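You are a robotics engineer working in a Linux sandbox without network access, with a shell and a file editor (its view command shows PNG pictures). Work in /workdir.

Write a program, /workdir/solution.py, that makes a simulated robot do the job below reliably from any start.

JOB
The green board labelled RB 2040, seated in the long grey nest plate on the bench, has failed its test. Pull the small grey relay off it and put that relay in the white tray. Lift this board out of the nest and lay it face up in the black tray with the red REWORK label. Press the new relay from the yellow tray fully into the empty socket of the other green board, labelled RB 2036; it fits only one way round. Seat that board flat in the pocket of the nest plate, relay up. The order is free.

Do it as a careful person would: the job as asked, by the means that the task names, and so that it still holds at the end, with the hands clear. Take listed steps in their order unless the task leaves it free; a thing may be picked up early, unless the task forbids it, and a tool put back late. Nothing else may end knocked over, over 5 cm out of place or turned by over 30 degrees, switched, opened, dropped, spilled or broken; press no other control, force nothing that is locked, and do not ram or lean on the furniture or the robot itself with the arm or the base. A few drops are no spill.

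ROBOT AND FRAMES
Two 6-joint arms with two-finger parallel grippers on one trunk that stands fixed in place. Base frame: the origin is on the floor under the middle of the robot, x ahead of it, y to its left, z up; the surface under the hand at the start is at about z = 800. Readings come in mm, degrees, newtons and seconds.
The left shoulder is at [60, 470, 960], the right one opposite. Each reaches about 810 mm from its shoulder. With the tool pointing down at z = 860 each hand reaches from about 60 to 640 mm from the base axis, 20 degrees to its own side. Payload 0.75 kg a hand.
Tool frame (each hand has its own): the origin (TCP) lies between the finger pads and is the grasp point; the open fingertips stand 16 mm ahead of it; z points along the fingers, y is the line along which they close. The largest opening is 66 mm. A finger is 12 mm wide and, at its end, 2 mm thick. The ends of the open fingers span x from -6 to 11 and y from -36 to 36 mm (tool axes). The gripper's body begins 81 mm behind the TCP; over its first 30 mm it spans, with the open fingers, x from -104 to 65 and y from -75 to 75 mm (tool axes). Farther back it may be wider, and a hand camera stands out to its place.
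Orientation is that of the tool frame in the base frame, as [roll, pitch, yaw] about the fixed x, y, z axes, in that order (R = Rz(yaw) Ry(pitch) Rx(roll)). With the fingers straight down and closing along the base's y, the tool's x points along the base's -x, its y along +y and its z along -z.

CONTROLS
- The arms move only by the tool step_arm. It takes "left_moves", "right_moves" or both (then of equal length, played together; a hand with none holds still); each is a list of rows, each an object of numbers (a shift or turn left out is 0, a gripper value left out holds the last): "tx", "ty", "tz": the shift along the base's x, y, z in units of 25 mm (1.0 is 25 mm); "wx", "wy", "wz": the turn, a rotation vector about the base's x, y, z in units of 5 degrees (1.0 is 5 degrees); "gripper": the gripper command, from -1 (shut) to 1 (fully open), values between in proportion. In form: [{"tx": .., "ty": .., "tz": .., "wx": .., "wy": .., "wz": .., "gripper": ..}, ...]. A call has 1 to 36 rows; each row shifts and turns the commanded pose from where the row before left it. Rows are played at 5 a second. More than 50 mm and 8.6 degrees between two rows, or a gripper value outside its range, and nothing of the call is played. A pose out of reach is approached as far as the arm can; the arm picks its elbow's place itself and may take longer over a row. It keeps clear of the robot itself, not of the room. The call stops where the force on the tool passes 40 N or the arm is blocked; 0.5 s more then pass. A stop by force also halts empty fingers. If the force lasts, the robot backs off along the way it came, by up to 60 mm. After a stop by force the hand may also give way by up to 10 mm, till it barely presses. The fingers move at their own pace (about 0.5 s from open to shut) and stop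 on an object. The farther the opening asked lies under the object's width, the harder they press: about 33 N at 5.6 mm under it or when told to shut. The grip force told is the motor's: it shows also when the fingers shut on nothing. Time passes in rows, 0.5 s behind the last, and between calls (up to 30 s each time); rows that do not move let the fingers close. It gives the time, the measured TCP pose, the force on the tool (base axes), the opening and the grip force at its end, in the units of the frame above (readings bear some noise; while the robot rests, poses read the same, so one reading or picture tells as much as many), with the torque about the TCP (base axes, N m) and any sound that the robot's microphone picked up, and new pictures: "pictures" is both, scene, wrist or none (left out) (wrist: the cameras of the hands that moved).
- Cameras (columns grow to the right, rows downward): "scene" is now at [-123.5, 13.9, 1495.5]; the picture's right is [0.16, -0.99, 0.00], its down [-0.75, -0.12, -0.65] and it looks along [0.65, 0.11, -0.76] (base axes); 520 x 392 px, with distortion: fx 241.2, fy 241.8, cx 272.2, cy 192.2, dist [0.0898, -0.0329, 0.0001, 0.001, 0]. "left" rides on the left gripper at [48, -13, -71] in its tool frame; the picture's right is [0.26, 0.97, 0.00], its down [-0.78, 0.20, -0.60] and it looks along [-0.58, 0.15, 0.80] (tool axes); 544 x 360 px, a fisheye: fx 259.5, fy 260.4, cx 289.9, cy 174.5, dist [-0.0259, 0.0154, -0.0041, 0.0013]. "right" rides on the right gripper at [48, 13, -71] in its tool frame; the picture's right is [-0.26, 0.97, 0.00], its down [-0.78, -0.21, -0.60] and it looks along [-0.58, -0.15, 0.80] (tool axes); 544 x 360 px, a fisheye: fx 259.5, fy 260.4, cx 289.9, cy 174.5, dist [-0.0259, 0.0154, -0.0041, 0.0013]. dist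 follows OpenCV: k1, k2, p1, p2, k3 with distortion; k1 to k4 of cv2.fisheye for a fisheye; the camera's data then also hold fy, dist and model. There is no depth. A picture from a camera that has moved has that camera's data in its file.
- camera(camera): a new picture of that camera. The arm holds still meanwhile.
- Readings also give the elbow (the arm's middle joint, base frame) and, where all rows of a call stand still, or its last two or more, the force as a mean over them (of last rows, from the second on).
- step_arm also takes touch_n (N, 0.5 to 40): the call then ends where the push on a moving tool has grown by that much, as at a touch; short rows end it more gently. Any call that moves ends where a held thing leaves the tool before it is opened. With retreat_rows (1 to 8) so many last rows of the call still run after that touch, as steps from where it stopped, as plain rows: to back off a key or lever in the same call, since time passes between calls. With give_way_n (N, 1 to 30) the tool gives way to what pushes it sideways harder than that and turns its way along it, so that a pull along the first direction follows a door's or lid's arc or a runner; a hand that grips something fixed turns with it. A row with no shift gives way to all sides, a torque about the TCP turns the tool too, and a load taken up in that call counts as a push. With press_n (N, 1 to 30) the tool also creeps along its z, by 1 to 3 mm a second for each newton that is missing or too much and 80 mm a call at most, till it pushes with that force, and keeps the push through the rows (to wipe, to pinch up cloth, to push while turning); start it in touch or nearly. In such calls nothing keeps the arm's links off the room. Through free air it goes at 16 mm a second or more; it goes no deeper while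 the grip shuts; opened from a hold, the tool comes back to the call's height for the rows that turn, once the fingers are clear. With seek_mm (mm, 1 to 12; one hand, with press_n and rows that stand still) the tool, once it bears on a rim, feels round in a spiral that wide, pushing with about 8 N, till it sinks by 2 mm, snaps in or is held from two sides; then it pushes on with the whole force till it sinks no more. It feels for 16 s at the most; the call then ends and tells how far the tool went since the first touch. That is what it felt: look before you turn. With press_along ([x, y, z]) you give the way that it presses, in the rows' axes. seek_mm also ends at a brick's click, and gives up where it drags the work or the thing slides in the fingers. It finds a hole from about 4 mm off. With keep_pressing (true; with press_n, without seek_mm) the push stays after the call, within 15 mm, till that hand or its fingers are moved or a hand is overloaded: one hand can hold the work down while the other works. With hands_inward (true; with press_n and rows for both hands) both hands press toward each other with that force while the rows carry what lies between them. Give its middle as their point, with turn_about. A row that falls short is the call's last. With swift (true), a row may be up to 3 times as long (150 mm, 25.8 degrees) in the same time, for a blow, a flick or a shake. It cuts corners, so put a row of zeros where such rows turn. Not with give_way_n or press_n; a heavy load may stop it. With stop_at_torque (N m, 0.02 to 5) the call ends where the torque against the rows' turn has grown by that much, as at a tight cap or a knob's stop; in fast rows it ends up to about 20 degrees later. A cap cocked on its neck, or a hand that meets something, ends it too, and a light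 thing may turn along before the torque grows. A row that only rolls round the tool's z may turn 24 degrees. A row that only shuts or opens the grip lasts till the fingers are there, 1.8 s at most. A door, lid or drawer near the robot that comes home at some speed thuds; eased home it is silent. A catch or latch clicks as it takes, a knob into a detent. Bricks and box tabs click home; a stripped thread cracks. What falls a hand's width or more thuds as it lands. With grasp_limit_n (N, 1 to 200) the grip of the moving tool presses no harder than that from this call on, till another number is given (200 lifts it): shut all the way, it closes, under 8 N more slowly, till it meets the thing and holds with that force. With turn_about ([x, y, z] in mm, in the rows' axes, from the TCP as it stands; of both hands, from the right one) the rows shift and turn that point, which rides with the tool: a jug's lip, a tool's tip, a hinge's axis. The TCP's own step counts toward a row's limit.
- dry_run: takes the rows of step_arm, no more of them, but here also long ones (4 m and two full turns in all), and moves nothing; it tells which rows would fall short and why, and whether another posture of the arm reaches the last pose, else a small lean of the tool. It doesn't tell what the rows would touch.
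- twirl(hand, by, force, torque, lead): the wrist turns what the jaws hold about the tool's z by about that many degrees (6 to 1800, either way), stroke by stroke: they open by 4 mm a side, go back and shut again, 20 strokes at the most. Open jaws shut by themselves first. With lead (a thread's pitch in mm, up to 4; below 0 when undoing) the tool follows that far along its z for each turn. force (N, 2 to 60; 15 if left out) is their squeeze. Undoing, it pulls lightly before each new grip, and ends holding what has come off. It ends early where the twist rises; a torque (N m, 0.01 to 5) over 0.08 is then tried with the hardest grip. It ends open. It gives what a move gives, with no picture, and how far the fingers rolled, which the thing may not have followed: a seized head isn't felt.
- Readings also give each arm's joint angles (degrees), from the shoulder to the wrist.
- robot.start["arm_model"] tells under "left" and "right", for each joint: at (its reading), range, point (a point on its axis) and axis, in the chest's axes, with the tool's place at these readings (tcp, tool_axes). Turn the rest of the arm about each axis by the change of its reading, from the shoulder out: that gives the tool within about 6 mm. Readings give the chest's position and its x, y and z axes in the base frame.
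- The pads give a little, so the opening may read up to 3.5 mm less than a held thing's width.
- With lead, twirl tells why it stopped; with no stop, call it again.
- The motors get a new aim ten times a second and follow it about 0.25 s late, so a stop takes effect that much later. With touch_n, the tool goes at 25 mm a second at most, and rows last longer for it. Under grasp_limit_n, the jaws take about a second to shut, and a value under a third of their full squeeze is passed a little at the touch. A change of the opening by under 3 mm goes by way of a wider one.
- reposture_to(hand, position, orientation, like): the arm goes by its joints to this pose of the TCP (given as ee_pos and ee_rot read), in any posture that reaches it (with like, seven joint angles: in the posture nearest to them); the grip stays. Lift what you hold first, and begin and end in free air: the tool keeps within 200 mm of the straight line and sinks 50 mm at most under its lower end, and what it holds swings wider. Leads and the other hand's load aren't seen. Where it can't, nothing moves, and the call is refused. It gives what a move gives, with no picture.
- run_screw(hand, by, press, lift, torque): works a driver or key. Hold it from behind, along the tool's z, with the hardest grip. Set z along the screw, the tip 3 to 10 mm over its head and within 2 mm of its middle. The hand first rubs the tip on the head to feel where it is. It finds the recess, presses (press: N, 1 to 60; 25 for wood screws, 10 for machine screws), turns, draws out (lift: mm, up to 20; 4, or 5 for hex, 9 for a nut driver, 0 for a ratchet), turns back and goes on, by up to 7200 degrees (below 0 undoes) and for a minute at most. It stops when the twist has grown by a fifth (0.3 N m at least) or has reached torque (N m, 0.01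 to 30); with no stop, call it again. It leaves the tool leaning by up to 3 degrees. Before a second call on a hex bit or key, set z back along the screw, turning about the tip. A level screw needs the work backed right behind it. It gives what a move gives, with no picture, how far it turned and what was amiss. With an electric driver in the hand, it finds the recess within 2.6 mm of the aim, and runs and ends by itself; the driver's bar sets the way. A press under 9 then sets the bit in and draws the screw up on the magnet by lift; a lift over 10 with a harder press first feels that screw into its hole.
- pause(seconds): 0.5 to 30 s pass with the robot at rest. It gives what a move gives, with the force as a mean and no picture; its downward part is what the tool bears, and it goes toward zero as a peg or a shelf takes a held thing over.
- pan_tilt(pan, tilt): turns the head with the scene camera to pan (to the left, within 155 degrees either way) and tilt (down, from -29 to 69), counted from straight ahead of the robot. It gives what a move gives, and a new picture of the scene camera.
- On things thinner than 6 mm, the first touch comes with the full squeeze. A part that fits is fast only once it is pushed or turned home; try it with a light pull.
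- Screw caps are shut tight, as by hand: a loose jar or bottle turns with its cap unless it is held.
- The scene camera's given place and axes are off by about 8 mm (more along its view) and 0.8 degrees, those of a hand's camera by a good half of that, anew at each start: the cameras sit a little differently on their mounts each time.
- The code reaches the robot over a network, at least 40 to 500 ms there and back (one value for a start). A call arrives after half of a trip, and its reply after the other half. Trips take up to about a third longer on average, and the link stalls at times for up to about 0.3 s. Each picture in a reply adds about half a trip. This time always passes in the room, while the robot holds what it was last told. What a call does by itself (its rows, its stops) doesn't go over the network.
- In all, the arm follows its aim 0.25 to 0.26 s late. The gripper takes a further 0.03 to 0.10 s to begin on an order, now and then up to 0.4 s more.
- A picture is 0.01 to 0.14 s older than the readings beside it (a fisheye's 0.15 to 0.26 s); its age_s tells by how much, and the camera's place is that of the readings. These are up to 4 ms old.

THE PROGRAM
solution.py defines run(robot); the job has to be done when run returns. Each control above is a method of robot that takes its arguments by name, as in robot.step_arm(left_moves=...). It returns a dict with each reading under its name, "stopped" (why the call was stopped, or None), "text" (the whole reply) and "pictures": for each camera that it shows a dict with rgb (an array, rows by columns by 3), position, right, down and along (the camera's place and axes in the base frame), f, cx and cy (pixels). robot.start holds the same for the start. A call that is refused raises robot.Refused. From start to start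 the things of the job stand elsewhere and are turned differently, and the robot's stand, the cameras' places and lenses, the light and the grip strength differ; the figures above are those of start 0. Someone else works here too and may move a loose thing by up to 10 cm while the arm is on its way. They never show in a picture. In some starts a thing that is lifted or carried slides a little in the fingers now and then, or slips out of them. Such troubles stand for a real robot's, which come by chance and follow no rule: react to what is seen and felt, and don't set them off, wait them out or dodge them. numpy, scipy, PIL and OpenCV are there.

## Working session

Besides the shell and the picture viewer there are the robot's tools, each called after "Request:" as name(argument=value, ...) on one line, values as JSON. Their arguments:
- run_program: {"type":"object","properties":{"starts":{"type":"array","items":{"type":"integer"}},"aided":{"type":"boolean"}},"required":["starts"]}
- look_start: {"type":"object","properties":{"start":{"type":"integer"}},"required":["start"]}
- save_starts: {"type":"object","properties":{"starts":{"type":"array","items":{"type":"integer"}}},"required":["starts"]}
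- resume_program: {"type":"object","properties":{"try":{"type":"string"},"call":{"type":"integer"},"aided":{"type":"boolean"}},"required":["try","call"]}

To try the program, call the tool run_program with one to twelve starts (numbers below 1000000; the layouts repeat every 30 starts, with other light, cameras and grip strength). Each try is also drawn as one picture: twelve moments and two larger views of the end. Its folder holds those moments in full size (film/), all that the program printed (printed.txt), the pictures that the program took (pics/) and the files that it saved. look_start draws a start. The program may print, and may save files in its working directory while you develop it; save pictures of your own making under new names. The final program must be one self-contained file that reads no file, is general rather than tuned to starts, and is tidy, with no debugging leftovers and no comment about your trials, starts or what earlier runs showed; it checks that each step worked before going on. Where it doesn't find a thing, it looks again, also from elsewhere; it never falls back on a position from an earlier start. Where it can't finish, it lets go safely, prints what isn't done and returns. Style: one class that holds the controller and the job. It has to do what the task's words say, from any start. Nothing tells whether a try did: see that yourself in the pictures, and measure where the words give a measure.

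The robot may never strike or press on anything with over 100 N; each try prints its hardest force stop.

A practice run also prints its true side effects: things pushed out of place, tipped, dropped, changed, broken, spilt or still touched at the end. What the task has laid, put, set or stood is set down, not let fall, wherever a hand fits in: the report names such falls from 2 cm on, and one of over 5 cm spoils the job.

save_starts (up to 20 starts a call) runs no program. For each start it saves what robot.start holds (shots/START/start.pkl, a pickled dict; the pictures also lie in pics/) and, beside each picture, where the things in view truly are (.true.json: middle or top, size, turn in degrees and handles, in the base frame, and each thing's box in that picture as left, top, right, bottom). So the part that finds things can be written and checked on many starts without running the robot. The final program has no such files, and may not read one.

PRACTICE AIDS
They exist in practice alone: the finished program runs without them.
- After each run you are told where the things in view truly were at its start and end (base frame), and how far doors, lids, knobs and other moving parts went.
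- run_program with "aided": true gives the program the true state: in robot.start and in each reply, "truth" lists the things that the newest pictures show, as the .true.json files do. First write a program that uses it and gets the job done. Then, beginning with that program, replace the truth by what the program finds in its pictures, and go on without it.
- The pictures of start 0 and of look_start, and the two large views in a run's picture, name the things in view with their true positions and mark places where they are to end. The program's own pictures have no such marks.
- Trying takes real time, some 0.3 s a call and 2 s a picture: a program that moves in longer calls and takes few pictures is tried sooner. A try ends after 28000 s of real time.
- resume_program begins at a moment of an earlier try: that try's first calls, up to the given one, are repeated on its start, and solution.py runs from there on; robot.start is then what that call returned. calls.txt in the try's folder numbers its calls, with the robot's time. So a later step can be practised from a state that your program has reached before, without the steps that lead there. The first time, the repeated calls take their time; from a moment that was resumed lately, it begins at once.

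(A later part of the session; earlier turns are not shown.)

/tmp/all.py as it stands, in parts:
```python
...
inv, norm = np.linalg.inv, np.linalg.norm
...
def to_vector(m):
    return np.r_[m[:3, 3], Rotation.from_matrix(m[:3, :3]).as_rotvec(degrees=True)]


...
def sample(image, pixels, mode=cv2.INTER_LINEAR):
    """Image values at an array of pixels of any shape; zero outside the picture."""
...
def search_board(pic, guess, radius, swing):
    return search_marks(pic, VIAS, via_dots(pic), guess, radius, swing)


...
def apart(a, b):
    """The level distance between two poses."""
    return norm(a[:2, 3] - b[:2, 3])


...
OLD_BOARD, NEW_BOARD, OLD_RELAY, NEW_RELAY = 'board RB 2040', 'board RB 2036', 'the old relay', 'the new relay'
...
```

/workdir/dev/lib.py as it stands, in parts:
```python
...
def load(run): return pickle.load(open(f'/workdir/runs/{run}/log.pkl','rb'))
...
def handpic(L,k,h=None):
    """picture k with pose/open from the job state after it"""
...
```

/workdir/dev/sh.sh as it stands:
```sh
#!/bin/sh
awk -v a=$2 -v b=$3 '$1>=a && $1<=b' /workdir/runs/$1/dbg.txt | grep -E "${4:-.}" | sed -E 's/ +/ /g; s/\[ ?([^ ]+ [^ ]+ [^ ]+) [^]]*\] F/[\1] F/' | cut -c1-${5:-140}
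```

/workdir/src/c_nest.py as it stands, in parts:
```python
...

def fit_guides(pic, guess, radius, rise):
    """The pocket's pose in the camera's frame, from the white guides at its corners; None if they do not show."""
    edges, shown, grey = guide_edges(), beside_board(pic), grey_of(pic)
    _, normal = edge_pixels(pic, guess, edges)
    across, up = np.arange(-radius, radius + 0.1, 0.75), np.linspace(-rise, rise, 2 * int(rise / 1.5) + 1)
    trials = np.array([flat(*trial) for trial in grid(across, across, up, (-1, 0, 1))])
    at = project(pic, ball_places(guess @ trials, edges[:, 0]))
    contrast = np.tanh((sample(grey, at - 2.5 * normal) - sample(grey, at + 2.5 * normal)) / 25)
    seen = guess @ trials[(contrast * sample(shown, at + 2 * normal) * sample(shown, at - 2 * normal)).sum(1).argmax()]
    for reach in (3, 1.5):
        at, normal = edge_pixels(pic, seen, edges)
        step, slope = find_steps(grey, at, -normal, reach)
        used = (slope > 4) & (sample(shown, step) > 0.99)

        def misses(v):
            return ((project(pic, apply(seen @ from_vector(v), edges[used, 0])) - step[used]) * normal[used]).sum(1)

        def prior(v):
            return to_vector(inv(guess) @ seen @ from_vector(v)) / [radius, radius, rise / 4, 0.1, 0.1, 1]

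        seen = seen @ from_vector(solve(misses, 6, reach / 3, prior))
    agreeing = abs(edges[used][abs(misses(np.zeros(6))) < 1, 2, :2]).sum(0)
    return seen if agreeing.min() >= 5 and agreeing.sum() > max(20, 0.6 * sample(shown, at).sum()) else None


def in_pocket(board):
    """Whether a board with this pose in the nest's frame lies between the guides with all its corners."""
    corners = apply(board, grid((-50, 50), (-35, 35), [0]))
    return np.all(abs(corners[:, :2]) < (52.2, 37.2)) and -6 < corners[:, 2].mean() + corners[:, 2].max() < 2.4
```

```bash
cd /workdir; sed -n 1,94p src/a_geom.py; cat src/m_ctrl.py
```

```text
"""Swaps a failed relay board in its test nest for a newly fitted one.

The head's camera finds the trays and boards roughly. The hands' cameras then measure boards, relays and the nest by
their marks, which also calibrates the arms. One hand holds the old board down while the other pulls its relay.
"""
import re
from itertools import product

import cv2
import numpy as np
from scipy import ndimage
from scipy.spatial import cKDTree
from scipy.spatial.transform import Rotation

# ---------------------------------------------------------------- rigid poses (mm, degrees)

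inv, norm = np.linalg.inv, np.linalg.norm


def pose(turn=None, place=(0, 0, 0)):
    out = np.eye(4)
    out[:3, 3] = place
    if turn is not None:
        out[:3, :3] = turn
    return out


def shift(x=0.0, y=0.0, z=0.0):
    return pose(place=(x, y, z))


def spin(x=0.0, y=0.0, z=0.0):
    return pose(cv2.Rodrigues(np.radians([x, y, z]).astype(float))[0])


def from_vector(v):
    return shift(*v[:3]) @ spin(*v[3:])


def to_vector(m):
    return np.r_[m[:3, 3], Rotation.from_matrix(m[:3, :3]).as_rotvec(degrees=True)]


def between(a, b):
    """Shift and rotation vector, in the base's axes, that lead from pose a to pose b."""
    return to_vector(pose(b[:3, :3] @ a[:3, :3].T, b[:3, 3] - a[:3, 3]))


def moved(a, step):
    return pose(spin(*step[3:])[:3, :3] @ a[:3, :3], a[:3, 3] + step[:3])


def apply(m, points):
    return np.asarray(points, float) @ m[:3, :3].T + m[:3, 3]


def yaw_of(m):
    return np.degrees(np.arctan2(m[1, 0], m[0, 0]))


def tilt_of(m):
    return np.degrees(np.arccos(np.clip(m[2, 2], -1, 1)))


def flat(x, y, z, yaw):
    return shift(x, y, z) @ spin(z=yaw)


def wrap(angle, period=360.0):
    return (angle + period / 2) % period - period / 2


def grid(*axes):
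    return np.stack(np.meshgrid(*axes, indexing='ij'), -1).reshape(-1, len(axes))


def solve(residuals, size, scale=None, prior=None, rounds=4):
    """Gauss-Newton from zero; residuals beyond scale count less, the prior's count in full."""
    x = np.zeros(size)

    def both(v):
        return np.r_[residuals(v), prior(v)] if prior else residuals(v)

    for _ in range(rounds):
        r = both(x)
        weight = np.ones(len(r))
        if scale:
            count = len(r) - (len(prior(x)) if prior else 0)
            weight[:count] = 1 / np.sqrt(scale ** 2 + r[:count] ** 2)
        slopes = np.stack([(both(x + 1e-3 * e) - r) / 1e-3 for e in np.eye(size)], 1) * weight[:, None]
        x -= np.linalg.solve(slopes.T @ slopes + 1e-6 * np.eye(size), slopes.T @ (r * weight))
    return x


# ---------------------------------------------------------------- the controller and the job

HANDS = ('left', 'right')
OTHER = dict(left='right', right='left')
PARKED = dict(left=hand_at((250, 450, 1000)), right=hand_at((250, -450, 1000)))
OLD_BOARD, NEW_BOARD, OLD_RELAY, NEW_RELAY = 'board RB 2040', 'board RB 2036', 'the old relay', 'the new relay'
BOARDS = (OLD_BOARD, NEW_BOARD)
RELAY_OF = {OLD_BOARD: OLD_RELAY, NEW_BOARD: NEW_RELAY}
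HIGHEST_SEAT = {OLD_BOARD: 2.0, NEW_BOARD: 0.85}         # a relay seen higher than this in its socket counts as loose
CRUISE = BENCH + 65                                      # fingertips at this height pass over everything
WIDE = 66.0
SEARCH = np.array(3 * [(0, 0)] + [(1, 0), (-1, 0), (0, 1), (0, -1), (1, 1), (-1, -1), (1, -1), (-1, 1)])
SAG = np.array([0, 0.11, 0.1, 0, 0, 0])                  # degrees for each mm that a degree lifts the fingertips
FRICTION = np.array([0.18, 0.1, 0.45, 0.2, 0.3, 0.15])   # degrees by which a moving joint trails its aim
LOAD_FRICTION = np.array([0, 0.12, 0, 0, 0, 0])
GIVE = np.array([0.5, 0.5, 0.5, 1.0, 1.0, 1.0])          # degrees for each N m


class RelayJob:
    """Drives both arms and does the job. A step that does not work raises RuntimeError and is tried again."""

    def __init__(self, robot):
        self.robot = robot
        self.now = dict(robot.start)
        chest = np.array(self.now['chest position'], float)
        self.chain = {h: arm_chain(self.now['arm_model'][h], chest) for h in HANDS}
        self.read = {h: self.reading(h) for h in HANDS}
        self.command = {h: self.first_command(h) for h in HANDS}
        self.drift = {h: np.zeros((6, 2)) for h in HANDS}
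        self.doubt = {h: np.tile(np.diag([0.3, 0.02]), (6, 1, 1)) for h in HANDS}
        self.offsets = {h: np.zeros(6) for h in HANDS}
        self.sightings = {h: [] for h in HANDS}
        self.given = {h: [] for h in HANDS}
        self.mount = {}
        self.halted = set()                 # the hands that the robot has stopped since they were last parked
        self.place = {}                     # where each thing was last seen; a relay in a socket has no entry
        self.plugged = {OLD_BOARD}          # the boards that bear a relay
        self.held = {}                      # for each hand that holds a thing: its name, pose in the hand and width
        self.first_seen = {}                # for each hand and thing: how it first saw the thing since that last moved
        self.finished = set()               # the things that were seen in their final places
        self.missing = set()                # the things that were not where a hand last looked for them
        self.shunned = []                   # poses of the hands at which something went wrong
        self.way_out = {}                   # for a hand that is close to the other: the pose it came from
        self.bare = np.zeros((len(BENCH_X), len(BENCH_Y)), np.float32)      # 1 where nothing lies on the bench
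        self.skew = np.zeros(3)             # what the head's camera is off by

    # ------------------------------------------------------------ where the hands are

    def reading(self, hand):
        turn = Rotation.from_euler('xyz', self.now[hand + '_ee_rot'], degrees=True).as_matrix()
        return pose(turn, self.now[hand + '_ee_pos'])

    def note(self, reply):
        self.now = reply
        self.read = {hand: self.reading(hand) for hand in HANDS}

    def first_command(self, hand):
        """A hand that points nearly down has sagged a little from a command to point straight down."""
        read = self.read[hand]
        upright = flat(*read[:3, 3] + [0, 0, 5], yaw_of(read) + 180) @ DOWN
        return upright if norm(between(read, upright)[3:]) < 4 else read

    def gap(self, hand):
        return self.now[hand + '_finger_gap']

    def motor_angles(self, hand):
        return inverse(self.chain[hand], self.read[hand])

    def angles(self, hand):
        return self.motor_angles(hand) + self.offsets[hand]

    def tool(self, hand):
        """The tool's true pose, as far as it is known."""
        return forward(self.chain[hand], self.angles(hand))[0]

    def tips(self, hand):
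        return apply(self.tool(hand), TIP)

    def calibrated(self, hand):
        return len(self.sightings[hand]) >= 3

    def calibrate(self, hand):
        """Fits the joints' offsets so that the boards that this hand saw lie flat, low and still."""
        chain, sightings = self.chain[hand], self.sightings[hand]
        groups = np.array([s['group'] for s in sightings])
        spread = np.array([s['spread'] for s in sightings])[:, None] * [0.8, 0.8, 0.8, 0.4, 0.4, 0.15]

        def misses(change):
            boards = [forward(chain, s['angles'] + self.offsets[hand] + change)[0] @ s['board'] for s in sightings]
            miss = np.array([between(s['about'], b) for s, b in zip(sightings, boards)])
            for group in set(groups):
                miss[groups == group] -= miss[groups == group].mean(0) * [0.95, 0.95, 0, 0, 0, 1]
            miss[:, 2] -= 0.9 * miss[:, 2].mean()
            return (miss / spread).ravel()

        def prior(change):
            return (self.offsets[hand] + change) / [0.8, 0.6, 0.9, 2.5, 1.5, 3.0] / 3

        self.offsets[hand] = self.offsets[hand] + solve(misses, 6, 3.0, prior, 5)

    # ------------------------------------------------------------ moving

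    def send(self, hand, commands, opening=None):
        """Plays commanded poses as rows; gives the reason if the robot stopped them."""
        rows, poses = [], [self.command[hand]]
        for command in commands:
            step = between(poses[-1], command)
            parts = int(max(norm(step[:3]) / 48, norm(step[3:]) / 8.3)) + 1
            values = np.r_[step[:3] / 25, step[3:] / 5] / parts
            for _ in range(parts):
                rows.append(dict(zip(('tx', 'ty', 'tz', 'wx', 'wy', 'wz'), values.tolist())))
                poses.append(moved(poses[-1], step / parts))
        if opening is not None:
            rows[0]['gripper'] = float(np.clip(2 * opening / WIDE - 1, -1, 1))
        for first in range(0, len(rows), 36):
            self.note(self.robot.step_arm(**{hand + '_moves': rows[first:first + 36]}))
            row = re.search(r'row (\d+)', self.now['stopped'] or '')
            self.command[hand] = poses[:first + (int(row[1]) if row else 36) + 1][-1]
            stopped = self.now['stopped'] or next((key for key in self.now if 'out of reach' in key), None)
            if stopped:
                halted = OTHER[hand] if f'({OTHER[hand]} hand)' in stopped else hand
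                self.command[halted] = self.aim(halted, self.angles(halted))
                self.halted.add(halted)
                return stopped
        return None

    def aim(self, hand, angles, ways=0.0, force=(0, 0, 0)):
        """The command that brings the joints to these angles when they come these ways (-1 to 1) and push so."""
        slopes = forward(self.chain[hand], angles)[1]
        bias, extra = self.drift[hand].T
        friction = FRICTION + LOAD_FRICTION * abs(slopes[2])
        lead = SAG * slopes[2] + bias + np.clip(friction + extra, 0.5 * friction, 1.7 * friction) * ways
        lead = lead + GIVE * np.degrees(slopes.T @ force) / 1000
        return forward(self.chain[hand], angles - self.offsets[hand] + lead)[0]

    def learn(self, hand, miss, ways, travel):
        """A Kalman step on each joint's bias and friction, from how far short of its aim it came to rest."""
        for joint, doubt in enumerate(self.doubt[hand]):
            doubt += np.diag([0.002 + 0.004 * min(travel, 40), 0.0002 + 0.0002 * min(travel, 40)])
            effect = np.array([1, ways[joint]])
            gain = doubt @ effect / (effect @ doubt @ effect + (0.02 if abs(ways[joint]) > 0.9 else 0.3))
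            self.drift[hand][joint] += gain * np.clip(miss[joint], -2, 2)
            doubt -= np.outer(gain, effect @ doubt)

    def follow(self, hand, path, free=True, **options):
        """Follows rows of joint angles, leading each joint by its friction; in free air it learns from the miss."""
        last = np.clip((path[-1] - path[max(0, len(path) - 4)]) / 0.08, -1, 1)
        ways = np.r_[np.clip((path[2:] - path[:-2]) / 0.08, -1, 1), [last]]
        aims = [self.aim(hand, path[0], 0.8 * ways[0])] + [self.aim(hand, *row) for row in zip(path[1:], ways)]
        stopped = self.send(hand, aims + [aims[-1]] * 2 + [self.aim(hand, path[-1], 0.2 * last)], **options)
        if free and not stopped:
            self.learn(hand, path[-1] - self.angles(hand), last, abs(path[-1] - path[0]).max())
        return stopped

    def move(self, hand, goal, step=40.0, **options):
        """Takes the fingertips straight to the goal. The joints' friction can set off a stop, so it tries twice."""
        for pace in (step, step / 2):
            path = straight_path(self.chain[hand], self.tool(hand), goal, slacks=(1, 4))
            if path is None:
                raise RuntimeError(f'the {hand} hand cannot reach {np.round(goal[:3, 3])}')
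            stopped = self.follow(hand, paced(self.chain[hand], path, pace), **options)
            self.check_grip(hand)
            if not stopped or not options.get('free', True):
                return
        raise RuntimeError(f'the {hand} arm was stopped: {stopped}')

    def push(self, hand, newtons):
        """Builds up a downward push from where the hand rests, and keeps it; with zero, it eases off."""
        angles = self.angles(hand)
        self.send(hand, [self.aim(hand, angles, 0, (0, 0, -newtons * share)) for share in (0.3, 0.55, 0.8, 1, 1)])

    def set_fingers(self, hand, opening):
        self.send(hand, [self.command[hand]] * 3, opening)

    def check_grip(self, hand):
        load = self.held.get(hand)
        if load and self.gap(hand) < load['width'] - 6:
            self.place[load['name']] = self.resting(load['name'], self.tool(hand) @ self.held.pop(hand)['pose'])
            raise RuntimeError(f'{load["name"]} slipped out of the {hand} hand')

    def travel(self, hand, goal, opening=None):
        """Takes an empty hand to the goal by the first of several ways that is clear."""
        chain, start, obstacles = self.chain[hand], self.tool(hand), self.obstacles()

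        def raised(tool, height):
            return shift(z=max(0.0, height - apply(tool, TIP)[2])) @ tool

        def leg(a, b):
            path = straight_path(chain, a, b)
            return np.linspace(inverse(chain, a), inverse(chain, b), 81) if path is None else path

        ways = [[raised(start, h), *via, raised(goal, h)]
                for via in ([], [PARKED[hand]]) for h in (CRUISE, CRUISE + 50, CRUISE + 120)]
        for way in [[]] + ways:
            stops = [start, *way, goal]
            legs = [leg(a, b) for a, b in zip(stops, stops[1:]) if not np.allclose(a, b)]
            tools = np.array([forward(chain, angles)[0] for path in legs for angles in path[::4]])
            tips = ball_places(tools, TIP[None])[:, 0]
            astray = norm(tips[:, None, :2] - tips[[0, -1], :2], axis=2).min(1) > 15
            room = np.array([self.room(hand, tools, obstacles), self.elbow_room(hand, tools) - 35])
            needed = np.minimum(15, room[:, [0, -1]].min(1) - 3)
            if np.all(room.min(1) > needed) and not np.any(astray & (tips[:, 2] < CRUISE - 20)):
                rows = np.concatenate([legs[0][:1]] + [paced(chain, path, 35.0)[1:] for path in legs])
                stopped = self.follow(hand, rows, opening=opening)
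                if stopped and norm(self.tips(hand) - tips[-1]) > 60:
                    raise RuntimeError(f'the {hand} arm was stopped: {stopped}')
                return self.move(hand, goal, 8, opening=opening) if stopped else None
        raise RuntimeError(f'the {hand} hand has no clear way to {np.round(goal[:3, 3])}')

    def bend_elbow(self, hand):
        """Draws a stretched arm straight and eases it in again, as its elbow may have sagged to the wrong side."""
        for down, out in (50, 2), (0, 15), (-35, 2), (-35, 2), (-25, -8):
            waist, shoulder, elbow = self.motor_angles(hand)[:3]
            stroke = apply(spin(z=waist) @ spin(y=shoulder + elbow / 2), (down, 0, out))
            self.send(hand, [shift(*stroke * row / 12) @ self.command[hand] for row in range(1, 13)])

    def restate_command(self, hand):
        """Sets the commanded pose outright, since rows only shift it and a stop leaves it in doubt."""
        command = self.command[hand]
        turn = Rotation.from_matrix(command[:3, :3]).as_euler('xyz', degrees=True)
        self.halted.remove(hand)
        self.note(self.robot.reposture_to(hand=hand, position=command[:3, 3].tolist(), orientation=turn.tolist(),
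                                          like=self.now[hand + '_joint angles']))

    def park(self, hand):
        for _ in range(6):
            if self.now[hand + '_joint angles'][3] < STRETCHED:
                self.bend_elbow(hand)
        if norm(between(self.tool(hand), PARKED[hand])) > 25:
            self.travel(hand, PARKED[hand])
        if hand in self.halted:
            self.restate_command(hand)
```

```bash
cd /workdir; cat src/o_plan.py src/e_grips.py src/z_run.py src/c_scene.py
```

```text
    # ------------------------------------------------------------ planning

    def holder_of(self, name):
        return next((hand for hand, load in self.held.items() if load['name'] == name), None)

    def nearest_hand(self, place):
        ready = [hand for hand in HANDS if self.calibrated(hand)] or HANDS
        return min(ready, key=lambda hand: norm(self.chain[hand]['shoulder'] - place[:3, 3]))

    def in_tray(self, colour, place, points=((0, 0, 0),)):
        return bool(np.all(abs(apply(inv(self.place[colour]) @ place, points)[:, :2]) < TRAYS[colour][:2]))

    def in_nest(self, place):
        return apart(place, self.place['nest']) < 50

    def floor_at(self, place):
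        """The height of what a thing at this place rests on."""
        if self.in_nest(place):
            return NESTED - BOARD_THICK
        if np.all(abs((inv(self.place['nest']) @ place)[:3, 3] - PLATE_MIDDLE)[:2] < PLATE_HALF):
            return BENCH + PLATE_THICK
        return BENCH + TRAY_FLOOR * any(self.in_tray(colour, place) for colour in TRAYS)

    def resting(self, name, place):
        """The pose of a thing that lies flat at or under this place."""
        height = BOARD_THICK if name in BOARDS else RELAY_HIGH
        return flat(*place[:2, 3], self.floor_at(place) + height, yaw_of(place))

    def obstacles(self, *without):
        """Points on the things that stand on the bench."""
        shapes = {**TRAY_PARTS, 'nest': NEST_PARTS, OLD_BOARD: BOARD_PARTS, NEW_BOARD: BOARD_PARTS}
        points = [apply(self.place[name], shapes[name]) for name in shapes if name in self.place.keys() - without]
        return cKDTree(np.concatenate([np.zeros((1, 3))] + points))

    def room(self, hand, tools, obstacles):
        """The free distance around the hand at these poses: to things, bench, deck and the machine behind the nest."""
        balls = hand_balls(hand)
        places = ball_places(tools, balls)
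        free = obstacles.query(places, distance_upper_bound=70)[0]
        free = np.minimum(free, places[..., 2] - BENCH + 30 * (balls[:, 2] > -40))
        free = np.minimum(free, norm(np.maximum(places[..., ::2] - (DECK_FRONT, DECK_TOP), 0), axis=-1))
        if 'nest' in self.place:
            free = np.minimum(free, self.place['nest'][0, 3] + 160 - places[..., 0])
        return (free - balls[:, 3]).min(-1)

    def elbow_room(self, hand, tools):
        """The free distance to the other hand as it stands."""
        return hands_apart(**{hand: tools, OTHER[hand]: self.tool(OTHER[hand])})

    def strain(self, hand, tools, obstacles):
        """How awkward each of these poses is; infinite where it is out of reach or too tight."""
        angles = inverse(self.chain[hand], tools)
        spare = np.minimum(spare_angle(angles), spare_angle(inverse(self.chain[hand], shift(z=45) @ tools)))
        room = np.zeros(spare.shape)
        room[spare > 4] = self.room(hand, tools[spare > 4], obstacles)
        slant = np.degrees(np.arccos(np.clip(tools[..., 2, :3] @ (0.456, 0, -0.89), -1, 1)))
        cost = (excess(lean_of(tools), 30) + excess(slant - 50, 15) + excess(60 - angles[..., 2], 12)
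                + excess(20 - spare, 10) + excess(18 - room, 6))
        for tool in self.shunned:
            cost += 4 * (turn_between(tools, tool) < 30) * (norm(tools[..., :3, 3] - tool[:3, 3], axis=-1) < 60)
        return np.where(room > 4, cost, np.inf)

    def grips(self, name):
        """The ways to grip a thing, in its own frame, and the half size of what the fingers close on."""
        if name not in BOARDS:
            return RELAY_GRIPS, RELAY_HALF
        return (SEATED @ RELAY_GRIPS, RELAY_HALF) if name in self.plugged else (SOCKET_GRIPS, SOCKET_HALF)

    def goals(self, name):
        """The poses in which a thing may end."""
        if name == OLD_RELAY:
            spots = [self.place['white'] @ flat(x, y, TRAY_FLOOR + RELAY_HIGH, yaw)
                     for x, y in ((0, 0), (20, 0), (-20, 0), (0, 15), (0, -15)) for yaw in range(0, 360, 15)]
        elif name == OLD_BOARD:
            spots = [self.place['black'] @ flat(x, 0, TRAY_FLOOR + BOARD_THICK, yaw)
                     for x, yaw in grid((0, 25, -25, 50, -50), (0, 180))]
        else:
            spots = [self.place[NEW_BOARD] @ SEATED if name == NEW_RELAY else self.place['nest']]
        return np.array(spots)

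    def free_spots(self, name):
        """Places where a thing can lie for a while: bare ones between the arms, and for the old board its tray."""
        area = BOARD_AREA * (1 if name in BOARDS else 0.5)
        xs = np.arange(BENCH_X[0] + 100, self.place['nest'][0, 3] + 30, 20)
        spots = np.array([self.resting(name, shift(x, y)) for x, y in grid(xs, np.arange(-220, 221, 20))])
        spots = np.concatenate([spots @ spin(z=yaw) for yaw in range(0, 360, 30)])
        spots = spots[at_places(self.bare, ball_places(spots, 1.15 * area)).mean(1) > 0.98]
        points = ball_places(spots, area)
        room = self.obstacles(name).query(points, distance_upper_bound=30)[0].min(1)
        edges = [apply(self.place[board], BOARD_AREA) for board in BOARDS if board != name]
        edges = cKDTree(np.concatenate(edges + [apply(self.place['nest'], PLATE_EDGE)])[:, :2])
        spots = spots[(room > 16) & (edges.query(points[..., :2], distance_upper_bound=30)[0].min(1) > 13)]
        return np.r_[self.goals(name), spots] if name == OLD_BOARD else spots

    def carry_way(self, hand, name, in_hand, start, goal):
        """The lowest safe way of a held thing: the tool's poses above both ends, or None."""
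        obstacles, board = self.obstacles(name), name in BOARDS
        line = cKDTree(np.linspace(start[:2, 3], goal[:2, 3], 50))
        passed = line.query(obstacles.data[:, :2])[0] < (80 if board else 40)
        level = obstacles.data[passed, 2].max(initial=BENCH) + (18 if board else RELAY_HIGH + 12)
        level = max(level, goal[2, 3] + 15)
        for extra in (0, 12, 25, 40):
            ends = [shift(z=level + extra - end[2, 3]) @ end @ inv(in_hand) for end in (start, goal)]
            path = straight_path(self.chain[hand], *ends)
            if path is not None:
                tools = np.array([forward(self.chain[hand], angles)[0] for angles in path[::4]])
                if self.room(hand, tools, obstacles).min() > 10:
                    return ends
        return None

    def carry_costs(self, hand, name, grips, starts, goals):
        """For each start, goal and grip, how awkward it is to take a thing from the one to the other."""
        obstacles = self.obstacles(name)
        first, last = (self.strain(hand, ends[:, None] @ grips, obstacles) for ends in (starts, goals))
        if len(grips) == 1:
            first[:] = 0
        elif grips is SOCKET_GRIPS:
            first += excess(lean_of(grips) - 16, 6)         # leaning fingers get little hold on the low socket
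        elif name not in BOARDS:
            first += 2 * abs(grips[:, 0, 1])                # a relay lies truer when it is gripped across
        return first[:, None] + last + excess(turn_between(starts[:, None], goals), 150)[..., None]

    def least_costs(self, name, grips, starts, goals):
        """For each start and goal, the cost of the carry with the best hand and grip."""
        return np.min([self.carry_costs(hand, name, grips, starts, goals) for hand in HANDS], axis=(0, 3))

    def plan_carry(self, name, goals):
        """Hand, grip and target that bring a thing to one of the goals, or else to a spot from which it can go on."""
        grips, holder, spots = self.grips(name)[0], self.holder_of(name), self.free_spots(name)
        start = self.load_pose(holder) if holder else self.place[name]
        onward = self.least_costs(name, grips, spots, goals).min(1)
        direct = np.inf if name == NEW_RELAY and tilt_of(start) > 20 else 0
        targets, extra = np.r_[goals, spots], np.r_[np.full(len(goals), direct), onward + 6]
        options = []
        for hand, choice in [(holder, inv(self.held[holder]['pose'])[None])] if holder else product(HANDS, [grips]):
            cost = self.carry_costs(hand, name, choice, start[None], targets)[0] + extra[:, None]
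            options += [(cost[i, g], hand, choice[g], i) for i, g in np.argwhere(np.isfinite(cost))]
        for _, hand, grip, i in sorted(options, key=lambda option: option[0])[:300]:
            if self.carry_way(hand, name, inv(grip), start, targets[i]):
                return hand, grip, targets[i], i < len(goals)
        raise RuntimeError(f'no hand can take {name} to its place')

    def way_in(self, hand, goal, other):
        """The offset from which a hand can come straight to the goal, and how far it then stays from the other hand."""
        offsets = np.array([apply(spin(z=angle), (100, 0, 75)) for angle in range(0, 360, 15)])
        tools = np.array([[shift(*share * offset) @ goal for share in (0.25, 0.5, 0.75, 1)] for offset in offsets])
        room = hands_apart(**{hand: tools, OTHER[hand]: other})
        room *= spare_angle(inverse(self.chain[hand], tools)) > 1
        room *= self.room(hand, tools, self.obstacles(OLD_BOARD)) > 6
        best = np.argmax((room.mean(1) + room.min(1)) * (room.min(1) > 0))
        return offsets[best], room[best].min()

    def pull_spots(self):
        """The places where the old board could lie for the pull, and the cost of the detour over each."""
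        board, grips, obstacles = self.place[OLD_BOARD], SEATED @ RELAY_GRIPS, self.obstacles(OLD_BOARD)
        spots = np.concatenate([[board], self.free_spots(OLD_BOARD)])
        by_relay, by_socket = (np.hstack([self.strain(hand, spots[:, None] @ choice, obstacles) for hand in HANDS])
                               for choice in (grips, SOCKET_GRIPS))
        one_carry = self.least_costs(OLD_BOARD, grips, board[None], spots)[0]
        two_carries = 6 + ((one_carry[:, None] + by_relay).min(0) + by_relay).min(1)
        there = 4 + np.minimum(one_carry, two_carries) / 2
        there[0] = np.inf if tilt_of(board) > 4 else 12 * self.in_nest(board)      # it rocks on the sprung probes
        onward = 6 + self.least_costs(OLD_BOARD, SOCKET_GRIPS, spots, self.goals(OLD_BOARD)).min(1) / 2
        onward = np.minimum(onward, 40 + by_socket.min(1, initial=30))
        return spots, there + np.where([self.in_tray('black', spot) for spot in spots], 0, onward)

    def plan_pull(self):
        """Where the old board is to lie for the pull, the hand that pulls, its grip, and the other hand's hold."""
        (spots, detour), grips, obstacles = self.pull_spots(), SEATED @ RELAY_GRIPS, self.obstacles(OLD_BOARD)
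        least, plan = np.inf, None
        for puller, holder in OTHER.items():
            pairs = pair_costs(puller, holder)
            pull = self.carry_costs(puller, OLD_BOARD, RELAY_GRIPS, spots @ SEATED, self.goals(OLD_RELAY)[:24])
            pull = pull.min(1) + detour[:, None]
            for spot, costs in sorted(zip(spots, pull), key=lambda option: option[1].min()):
                if costs.min() >= least:
                    break
                cost = costs[:, None] + pairs + self.strain(holder, spot @ HOLDS, obstacles)
                for g, h in zip(*np.unravel_index(np.argsort(cost, axis=None)[:20], cost.shape)):
                    if cost[g, h] < least and self.way_in(holder, spot @ HOLDS[h], spot @ grips[g])[1] > 14:
                        least, plan = cost[g, h], (spot, puller, grips[g], HOLDS[h])
        if not plan:
            raise RuntimeError('both hands cannot get at the old board together')
        return plan

# ---------------------------------------------------------------- grips, holds and obstacles

def block_grips(middle, leans):
    """Poses of the tool that grip an upright block across or along; the fingers reach down to middle's height."""
    return np.array([hand_at(np.add(middle, (0, 0, TIP_HALF * abs(np.sin(np.radians(lean))))), yaw, lean)
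                     for yaw, lean in grid((0, 90, 180, 270), leans)])


def frame_points(half, heights):
    """Points along the four walls of a box."""
    xs, ys = (np.linspace(-h, h, int(h / 4) + 2) for h in half)
    return np.r_[grid(xs, ys[[0, -1]], heights), grid(xs[[0, -1]], ys, heights)]


SOCKET_HALF = np.array([16.25, 8.2])
RELAY_GRIPS = block_grips((0, 0, -6.7), np.arange(-48, 49, 8))
RELAY_GRIPS[:, 2, 3] += 0.8 * abs(RELAY_GRIPS[:, 0, 1])  # fingers that bear on the socket's ends lever the relay out
SOCKET_GRIPS = block_grips((18.15, 4, 0.8), np.arange(-40, 41, 8))
HOLDS = np.array([hand_at((x, y, 0), yaw, lean)          # shut fingers that hold a board down beside its parts
                  for x, y in ((-12, -16), (-12, 22), (2, -19), (20, -20), (20, 26), (41, -16), (41, 22))
                  for yaw, lean in grid(np.arange(0, 360, 20), (-46, -34, -20, 25, 42))])
BOARD_PARTS = np.r_[grid((-43,), (-14, -7, 0, 7, 14), (9,)), grid((-28,), (-4, 8), (9,)),
                    grid((6, 18, 30), (4,), (13,))]
BOARD_AREA = grid(np.linspace(-50, 50, 11), np.linspace(-35, 35, 8), [0])
NESTED = BENCH + 11.6                                    # height of the upper face of a board in the nest
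NEST_PARTS = np.r_[frame_points((56, 41), (-4, 3)), grid((160, 170), (65, 75), (0, 12)),
                   grid((-200, -190), (-70, -60), (0, 12))]
TRAY_PARTS = {colour: np.concatenate([frame_points((x + doubt, y + doubt), np.arange(z, 0, -12)) for doubt in (-6, 4)])
              for colour, (x, y, z) in TRAYS.items()}
PLATE_HALF, PLATE_MIDDLE, PLATE_THICK = (212, 100), np.array([-30, 0, 0]), 3.0
PLATE_EDGE = frame_points(PLATE_HALF, [-9]) + PLATE_MIDDLE


def excess(amount, scale):
    return (np.maximum(amount, 0) / scale) ** 2


def leverage(holds):
    """The pull on the relay that each hold bears, for a push of one, before the board tips over an edge."""
    points, relay = ball_places(holds, TIP[None])[:, 0, :2], SEATED[:2, 3]
    return np.minimum((BOARD_HALF + points) / (BOARD_HALF + relay), (BOARD_HALF - points) / (BOARD_HALF - relay)).min(1)


def pair_costs(puller, holder):
    """For each grip on a seated relay and each hold on its board, how badly the two go together."""
    lifted = [shift(z=z) @ SEATED @ RELAY_GRIPS[:, None] for z in (0, 18, 36)]
    between_hands = np.min([hands_apart(**{puller: grips, holder: HOLDS}) for grips in lifted], axis=0)
    balls = hand_balls(holder)
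    to_parts = (cKDTree(BOARD_PARTS).query(ball_places(HOLDS, balls))[0] - balls[:, 3]).min(1)
    cost = excess(30 - between_hands, 8) + excess(14 - to_parts, 4) + excess(0.6 - leverage(HOLDS), 0.25)
    return np.where((between_hands > 10) & (to_parts > 6), cost, np.inf)


def apart(a, b):
    """The level distance between two poses."""
    return norm(a[:2, 3] - b[:2, 3])


def leans(angle):
    """Turns that tip a thing by this angle to each of its sides."""
    return [spin(angle * x, angle * y) for x, y in ((0, -1), (0, 1), (1, 0), (-1, 0))]


def levelled(m):
    return flat(*m[:3, 3], yaw_of(m))


def lean_of(tools):
    """How far the fingers are from pointing straight down."""
    return np.degrees(np.arccos(np.clip(-tools[..., 2, 2], -1, 1)))


def turn_between(a, b):
    """The angle between poses, or arrays of poses."""
    return np.degrees(np.arccos(np.clip(((a[..., :3, :3] * b[..., :3, :3]).sum((-1, -2)) - 1) / 2, -1, 1)))




def run(robot):
    RelayJob(robot).work()
# ---------------------------------------------------------------- the bench, as the head's camera sees it

BENCH = 800.0
BENCH_CELL = 2.5
BENCH_X, BENCH_Y = np.arange(120, 760, BENCH_CELL), np.arange(-680, 700, BENCH_CELL)
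FARTHEST = 680.0                      # no hand reaches farther ahead
TRAY_FLOOR = 4.0
TRAYS = dict(white=(70, 60, 35), black=(130, 70, 22), yellow=(70, 60, 18))     # half length, half width, height
OUTLINES = dict(white=(68, 58, 35), black=(127, 70, 14), yellow=(68, 60, 12), green=(47, 32, 4))
UNSEEN = 0.3                          # what a hidden stretch of an outline counts for


def top_view(pic, image, height):
    points = apply(inv(pic['pose']), grid(BENCH_X, BENCH_Y, [BENCH + height]))
    return sample(image, project(pic, points).reshape(len(BENCH_X), len(BENCH_Y), 2))


def at_places(view, points):
    """A top view's values at these points of the base frame."""
    return sample(view, (points[..., 1::-1] - [BENCH_Y[0], BENCH_X[0]]) / BENCH_CELL)


def colour_maps(pic):
    """For each colour, a picture that is high on it; a step of 1 is a clear edge."""
    rgb = pic['rgb'].astype(np.float32)
    bench = top_view(pic, rgb, 0).reshape(-1, 3)
    bench = np.median(bench[bench.sum(1) > np.median(bench.sum(1))], axis=0)
    tint = np.log(rgb / bench + 0.1)
    red, green, blue = np.moveaxis(tint, -1, 0)
    return dict(white=np.maximum(tint.min(2) + red - 0.15, -0.8) / 0.06, black=-np.minimum(green, -0.15) / 0.25,
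                yellow=np.maximum(np.minimum(red, green) - blue, 0.15) / 0.2,
                green=np.clip(green - np.maximum(red, blue - 0.05), 0.02, 0.3) / 0.06,
                bare=((blur(green, 0.8) > -0.35) & (np.ptp(tint, axis=2) < 0.2)).astype(np.float32) * pic['open'])


def outline_scores(pic, colour):
    """How well the outline of the thing of this colour shows around each place of the bench, and at which yaw."""
    *half, height = OUTLINES[colour]
    half = np.round(np.divide(half, BENCH_CELL)).astype(int)
    top = top_view(pic, np.where(pic['open'] > 0, pic['colours'][colour], np.nan).astype(np.float32), height)
    size, middle = int(norm(top.shape)), np.array(top.shape[::-1]) / 2
    yaws, scores = np.arange(0, 180, 3.0), []
    for yaw in yaws:
        turn = cv2.getRotationMatrix2D(tuple(middle), -yaw, 1)
        turn[:, 2] += size / 2 - middle
        view, sides = cv2.warpAffine(top, turn, (size, size)), []
        for axis, way in grid((0, 1), (1, -1)):
            rise = view - np.roll(view, -4 * way, axis)
            if colour == 'white':
                rise = np.minimum(rise, np.maximum(view - np.roll(view, 3 * way, axis), np.minimum(view, 0.5)))
            rise = cv2.dilate(cv2.patchNaNs(np.clip(rise, 0, 1), UNSEEN), np.ones(np.roll((3, 1), axis)))
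            stretch = tuple(np.roll((2 * half[1 - axis] - 3, 3), axis).tolist())
            sides.append(np.roll(cv2.blur(rise, stretch), -way * half[axis], axis))
        score = sum(sides) / 6 + np.minimum.reduce(sides) / 3
        scores.append(cv2.warpAffine(score, turn, top.shape[::-1], flags=cv2.WARP_INVERSE_MAP | cv2.INTER_LINEAR))
    scores = ndimage.gaussian_filter(np.array(scores), (0.6, 1, 1), mode='wrap')
    return scores.max(0), yaws[scores.argmax(0)]


def best_outlines(scores, yaws):
    """The places where the scores peak: (pose, score), best first."""
    peaks = np.argwhere((scores == cv2.dilate(scores, np.ones((45, 45)))) & (scores > UNSEEN + 0.05))
    found = [(flat(BENCH_X[i], BENCH_Y[j], BENCH, yaws[i, j]), scores[i, j]) for i, j in peaks if BENCH_X[i] < FARTHEST]
    return sorted(found, key=lambda f: -f[1])
```

```bash
cd /workdir/dev; ./sh.sh 044_start202 125 260 "nest|seat_offset|see left NB" 110 | head -60
```

```text
125 see left nest -> True (513.1,27.5,810.4 y89.7 t0.0)
127 see left nest -> True (513.9,28.0,809.5 y89.7 t0.0)
130 see left NB -> True (309.9,338.8,800.5 y-32.9 t0.0)
132 see left NB -> True (309.9,339.0,801.1 y-32.9 t0.0)
140 see left nest -> False (513.9,28.0,809.5 y89.7 t0.0)
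140 seat_offset left -> (-0.4,1.2,43.9 y0.3 t0.9) 
142 see left nest -> False (513.9,28.0,809.5 y89.7 t0.0)
142 seat_offset left -> (1.6,1.5,10.4 y0.1 t0.8) 
145 see left nest -> False (513.9,28.0,809.5 y89.7 t0.0)
145 seat_offset left -> (-0.6,-0.8,1.6 y-0.4 t0.4) 
148 see left nest -> False (513.9,28.0,809.5 y89.7 t0.0)
148 seat_offset left -> (-1.2,-1.1,1.6 y-0.4 t0.2) 
151 see left nest -> False (513.9,28.0,809.5 y89.7 t0.0)
151 seat_offset left -> (-0.2,-0.8,1.8 y-0.5 t0.5) 
154 see left nest -> False (513.9,28.0,809.5 y89.7 t0.0)
154 seat_offset left -> (1.1,-0.5,5.4 y-0.3 t0.4) 
157 see left nest -> False (513.9,28.0,809.5 y89.7 t0.0)
157 seat_offset left -> (-0.6,-0.6,1.7 y-0.6 t0.5) 
160 see left nest -> False (513.9,28.0,809.5 y89.7 t0.0)
160 seat_offset left -> (0.0,2.4,3.0 y-0.1 t3.7) 
163 see left nest -> False (513.9,28.0,809.5 y89.7 t0.0)
163 seat_offset left -> (-0.4,-2.2,3.1 y-0.3 t3.0) 
166 see left nest -> False (513.9,28.0,809.5 y89.7 t0.0)
166 seat_offset left -> (1.3,1.2,4.5 y-0.5 t0.2) 
169 see left nest -> False (513.9,28.0,809.5 y89.7 t0.0)
169 seat_offset left -> (-0.1,-1.0,1.6 y-0.1 t0.2) 
175 see left NB -> True (515.3,27.0,809.9 y89.6 t0.0)
177 see left NB -> True (515.7,27.7,810.7 y89.4 t0.0)
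179 see left NB -> True (514.7,26.2,810.9 y89.5 t0.0)
179 see left nest -> False (513.9,28.0,809.5 y89.7 t0.0)
179 seat_offset left -> (-1.1,-1.4,0.3 y-0.2 t0.2) 
179 see left nest -> False (513.9,28.0,809.5 y89.7 t0.0)
179 seat_offset left -> (-0.3,-1.7,1.3 y-0.3 t0.1) 
179 see left nest -> False (513.9,28.0,809.5 y89.7 t0.0)
179 seat_offset left -> (-1.8,-0.6,1.5 y-0.2 t0.1) 
```

```bash
cd /workdir/dev; cat > t202.py <<'E'
from lib import *
import inspect as I
src=open('../src/c_nest.py').read()
s=src[src.index('def fit_guides'):src.index('def in_pocket')].replace('def fit_guides','def fg').replace("    return seen if agreeing.min() >= 5 and agreeing.sum() > max(20, 0.6 * sample(shown, at).sum()) else None","    return seen,agreeing,sample(shown,at).sum(),[int((sample(shown,at)*(sample(grey,at+2.5*normal)<t)).sum()) for t in (235,243,248)]")
exec(s)
for run,ks in (('044_start202',(125,127,140,142,145,148,151,154,157,160,175,177,179)),('043_start202',(133,135,137,139,141,143,145,182,185,200,202,205,211,213,216,220,222,224))):
  L=load(run)
  for k in ks:
    c=handpic(L,k);st=c['st'];N=st['place']['nest'].copy();N[2,3]=810.5;g=inv(c['pose'])@N
    if c['hand'] in st['held']: c['board']=inv(st['mount'][c['hand']])@st['held'][c['hand']]['pose']
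    elif apart(st['place'][NEW_BOARD],N)<15: c['board']=search_board(c,inv(c['pose'])@st['place'][NEW_BOARD],8,5)[0]
    s,a,n,m=fg(c,g,6,3)
    print(run,k,(c['pose']@s)[:3,3],a,int(n),m,to_vector(inv(s)@c['board'])[:3] if 'board' in c else '')
E
python t202.py
```

```text
044_start202 125 [513.44  27.39 809.79] [24. 31.] 112 [56, 59, 60] 
044_start202 127 [513.93  27.86 810.37] [39. 44.] 157 [71, 79, 85] 
044_start202 140 [513.94  28.01 810.5 ] [0. 0.] 5 [4, 4, 4] [-0.4   1.2  42.92]
044_start202 142 [514.33  27.86 810.23] [12.  1.] 59 [12, 13, 15] [1.77 1.93 9.64]
044_start202 145 [514.05  27.34 810.87] [23. 11.] 82 [38, 40, 44] [ 0.06 -0.73  0.24]
044_start202 148 [513.98  27.37 810.7 ] [23.  6.] 78 [30, 33, 34] [-0.52 -1.08  0.41]
044_start202 151 [513.72  27.62 811.03] [19.  6.] 80 [33, 35, 37] [ 0.22 -1.01  0.29]
044_start202 154 [514.32  27.89 810.79] [12. 12.] 62 [18, 24, 28] [ 1.26 -0.16  4.08]
044_start202 157 [513.96  27.7  810.74] [19.  6.] 81 [32, 33, 35] [-0.26 -0.6   0.42]
044_start202 160 [513.68  28.09 810.79] [19. 22.] 95 [45, 45, 47] [-0.04  2.13  1.74]
044_start202 175 [513.84  27.74 810.34] [29. 22.] 107 [61, 61, 63] [-0.75 -1.47 -0.43]
044_start202 177 [514.43  28.05 810.41] [28. 30.] 150 [81, 89, 90] [-0.36 -1.26  0.33]
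044_start202 179 [513.81  26.54 810.8 ] [24. 18.] 117 [46, 48, 50] [-0.31 -0.85  0.06]
043_start202 133 [514.11  26.55 810.41] [26. 33.] 127 [62, 66, 67] 
043_start202 135 [514.21  26.48 810.12] [34. 31.] 157 [57, 62, 66] 
043_start202 137 [514.5   27.08 810.19] [30. 48.] 192 [71, 79, 84] 
043_start202 139 [515.71  26.02 810.45] [31. 42.] 158 [68, 77, 84] 
043_start202 141 [514.39  26.39 810.73] [41. 35.] 152 [77, 84, 85] 
043_start202 143 [514.13  26.65 809.98] [48. 38.] 192 [74, 81, 85] 
043_start202 145 [514.51  26.82 810.35] [34. 48.] 171 [78, 87, 93] 
043_start202 182 [514.49  27.16 810.38] [70. 57.] 175 [110, 130, 155] 
043_start202 185 [514.31  27.71 810.  ] [42. 47.] 164 [73, 83, 91] 
043_start202 200 [514.5   27.25 810.5 ] [10.  0.] 13 [9, 10, 10] [-0.17  0.31 40.8 ]
043_start202 202 [514.23  27.91 810.09] [12.  3.] 61 [13, 15, 16] [2.72 1.5  7.97]
043_start202 205 [514.64  27.28 810.45] [25.  9.] 81 [34, 38, 43] [-0.03 -1.23  0.39]
043_start202 211 [514.16  26.89 810.35] [29. 17.] 108 [63, 66, 66] [ 0.15 -0.86  0.12]
043_start202 213 [514.91  26.   810.51] [26. 17.] 115 [49, 49, 52] [ 0.42 -0.3   0.24]
043_start202 216 [515.29  26.99 809.61] [11. 17.] 131 [45, 47, 48] [ 0.26 -0.32  0.92]
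043_start202 220 [514.46  26.78 810.38] [31. 17.] 106 [62, 63, 64] [-0.06 -1.01 -0.12]
043_start202 222 [514.5   26.1  810.32] [20. 10.] 109 [38, 42, 47] [ 0.67 -0.13  0.47]
043_start202 224 [514.65  26.8  810.34] [25. 19.] 113 [57, 59, 59] [ 0.14 -0.77  0.3 ]
```

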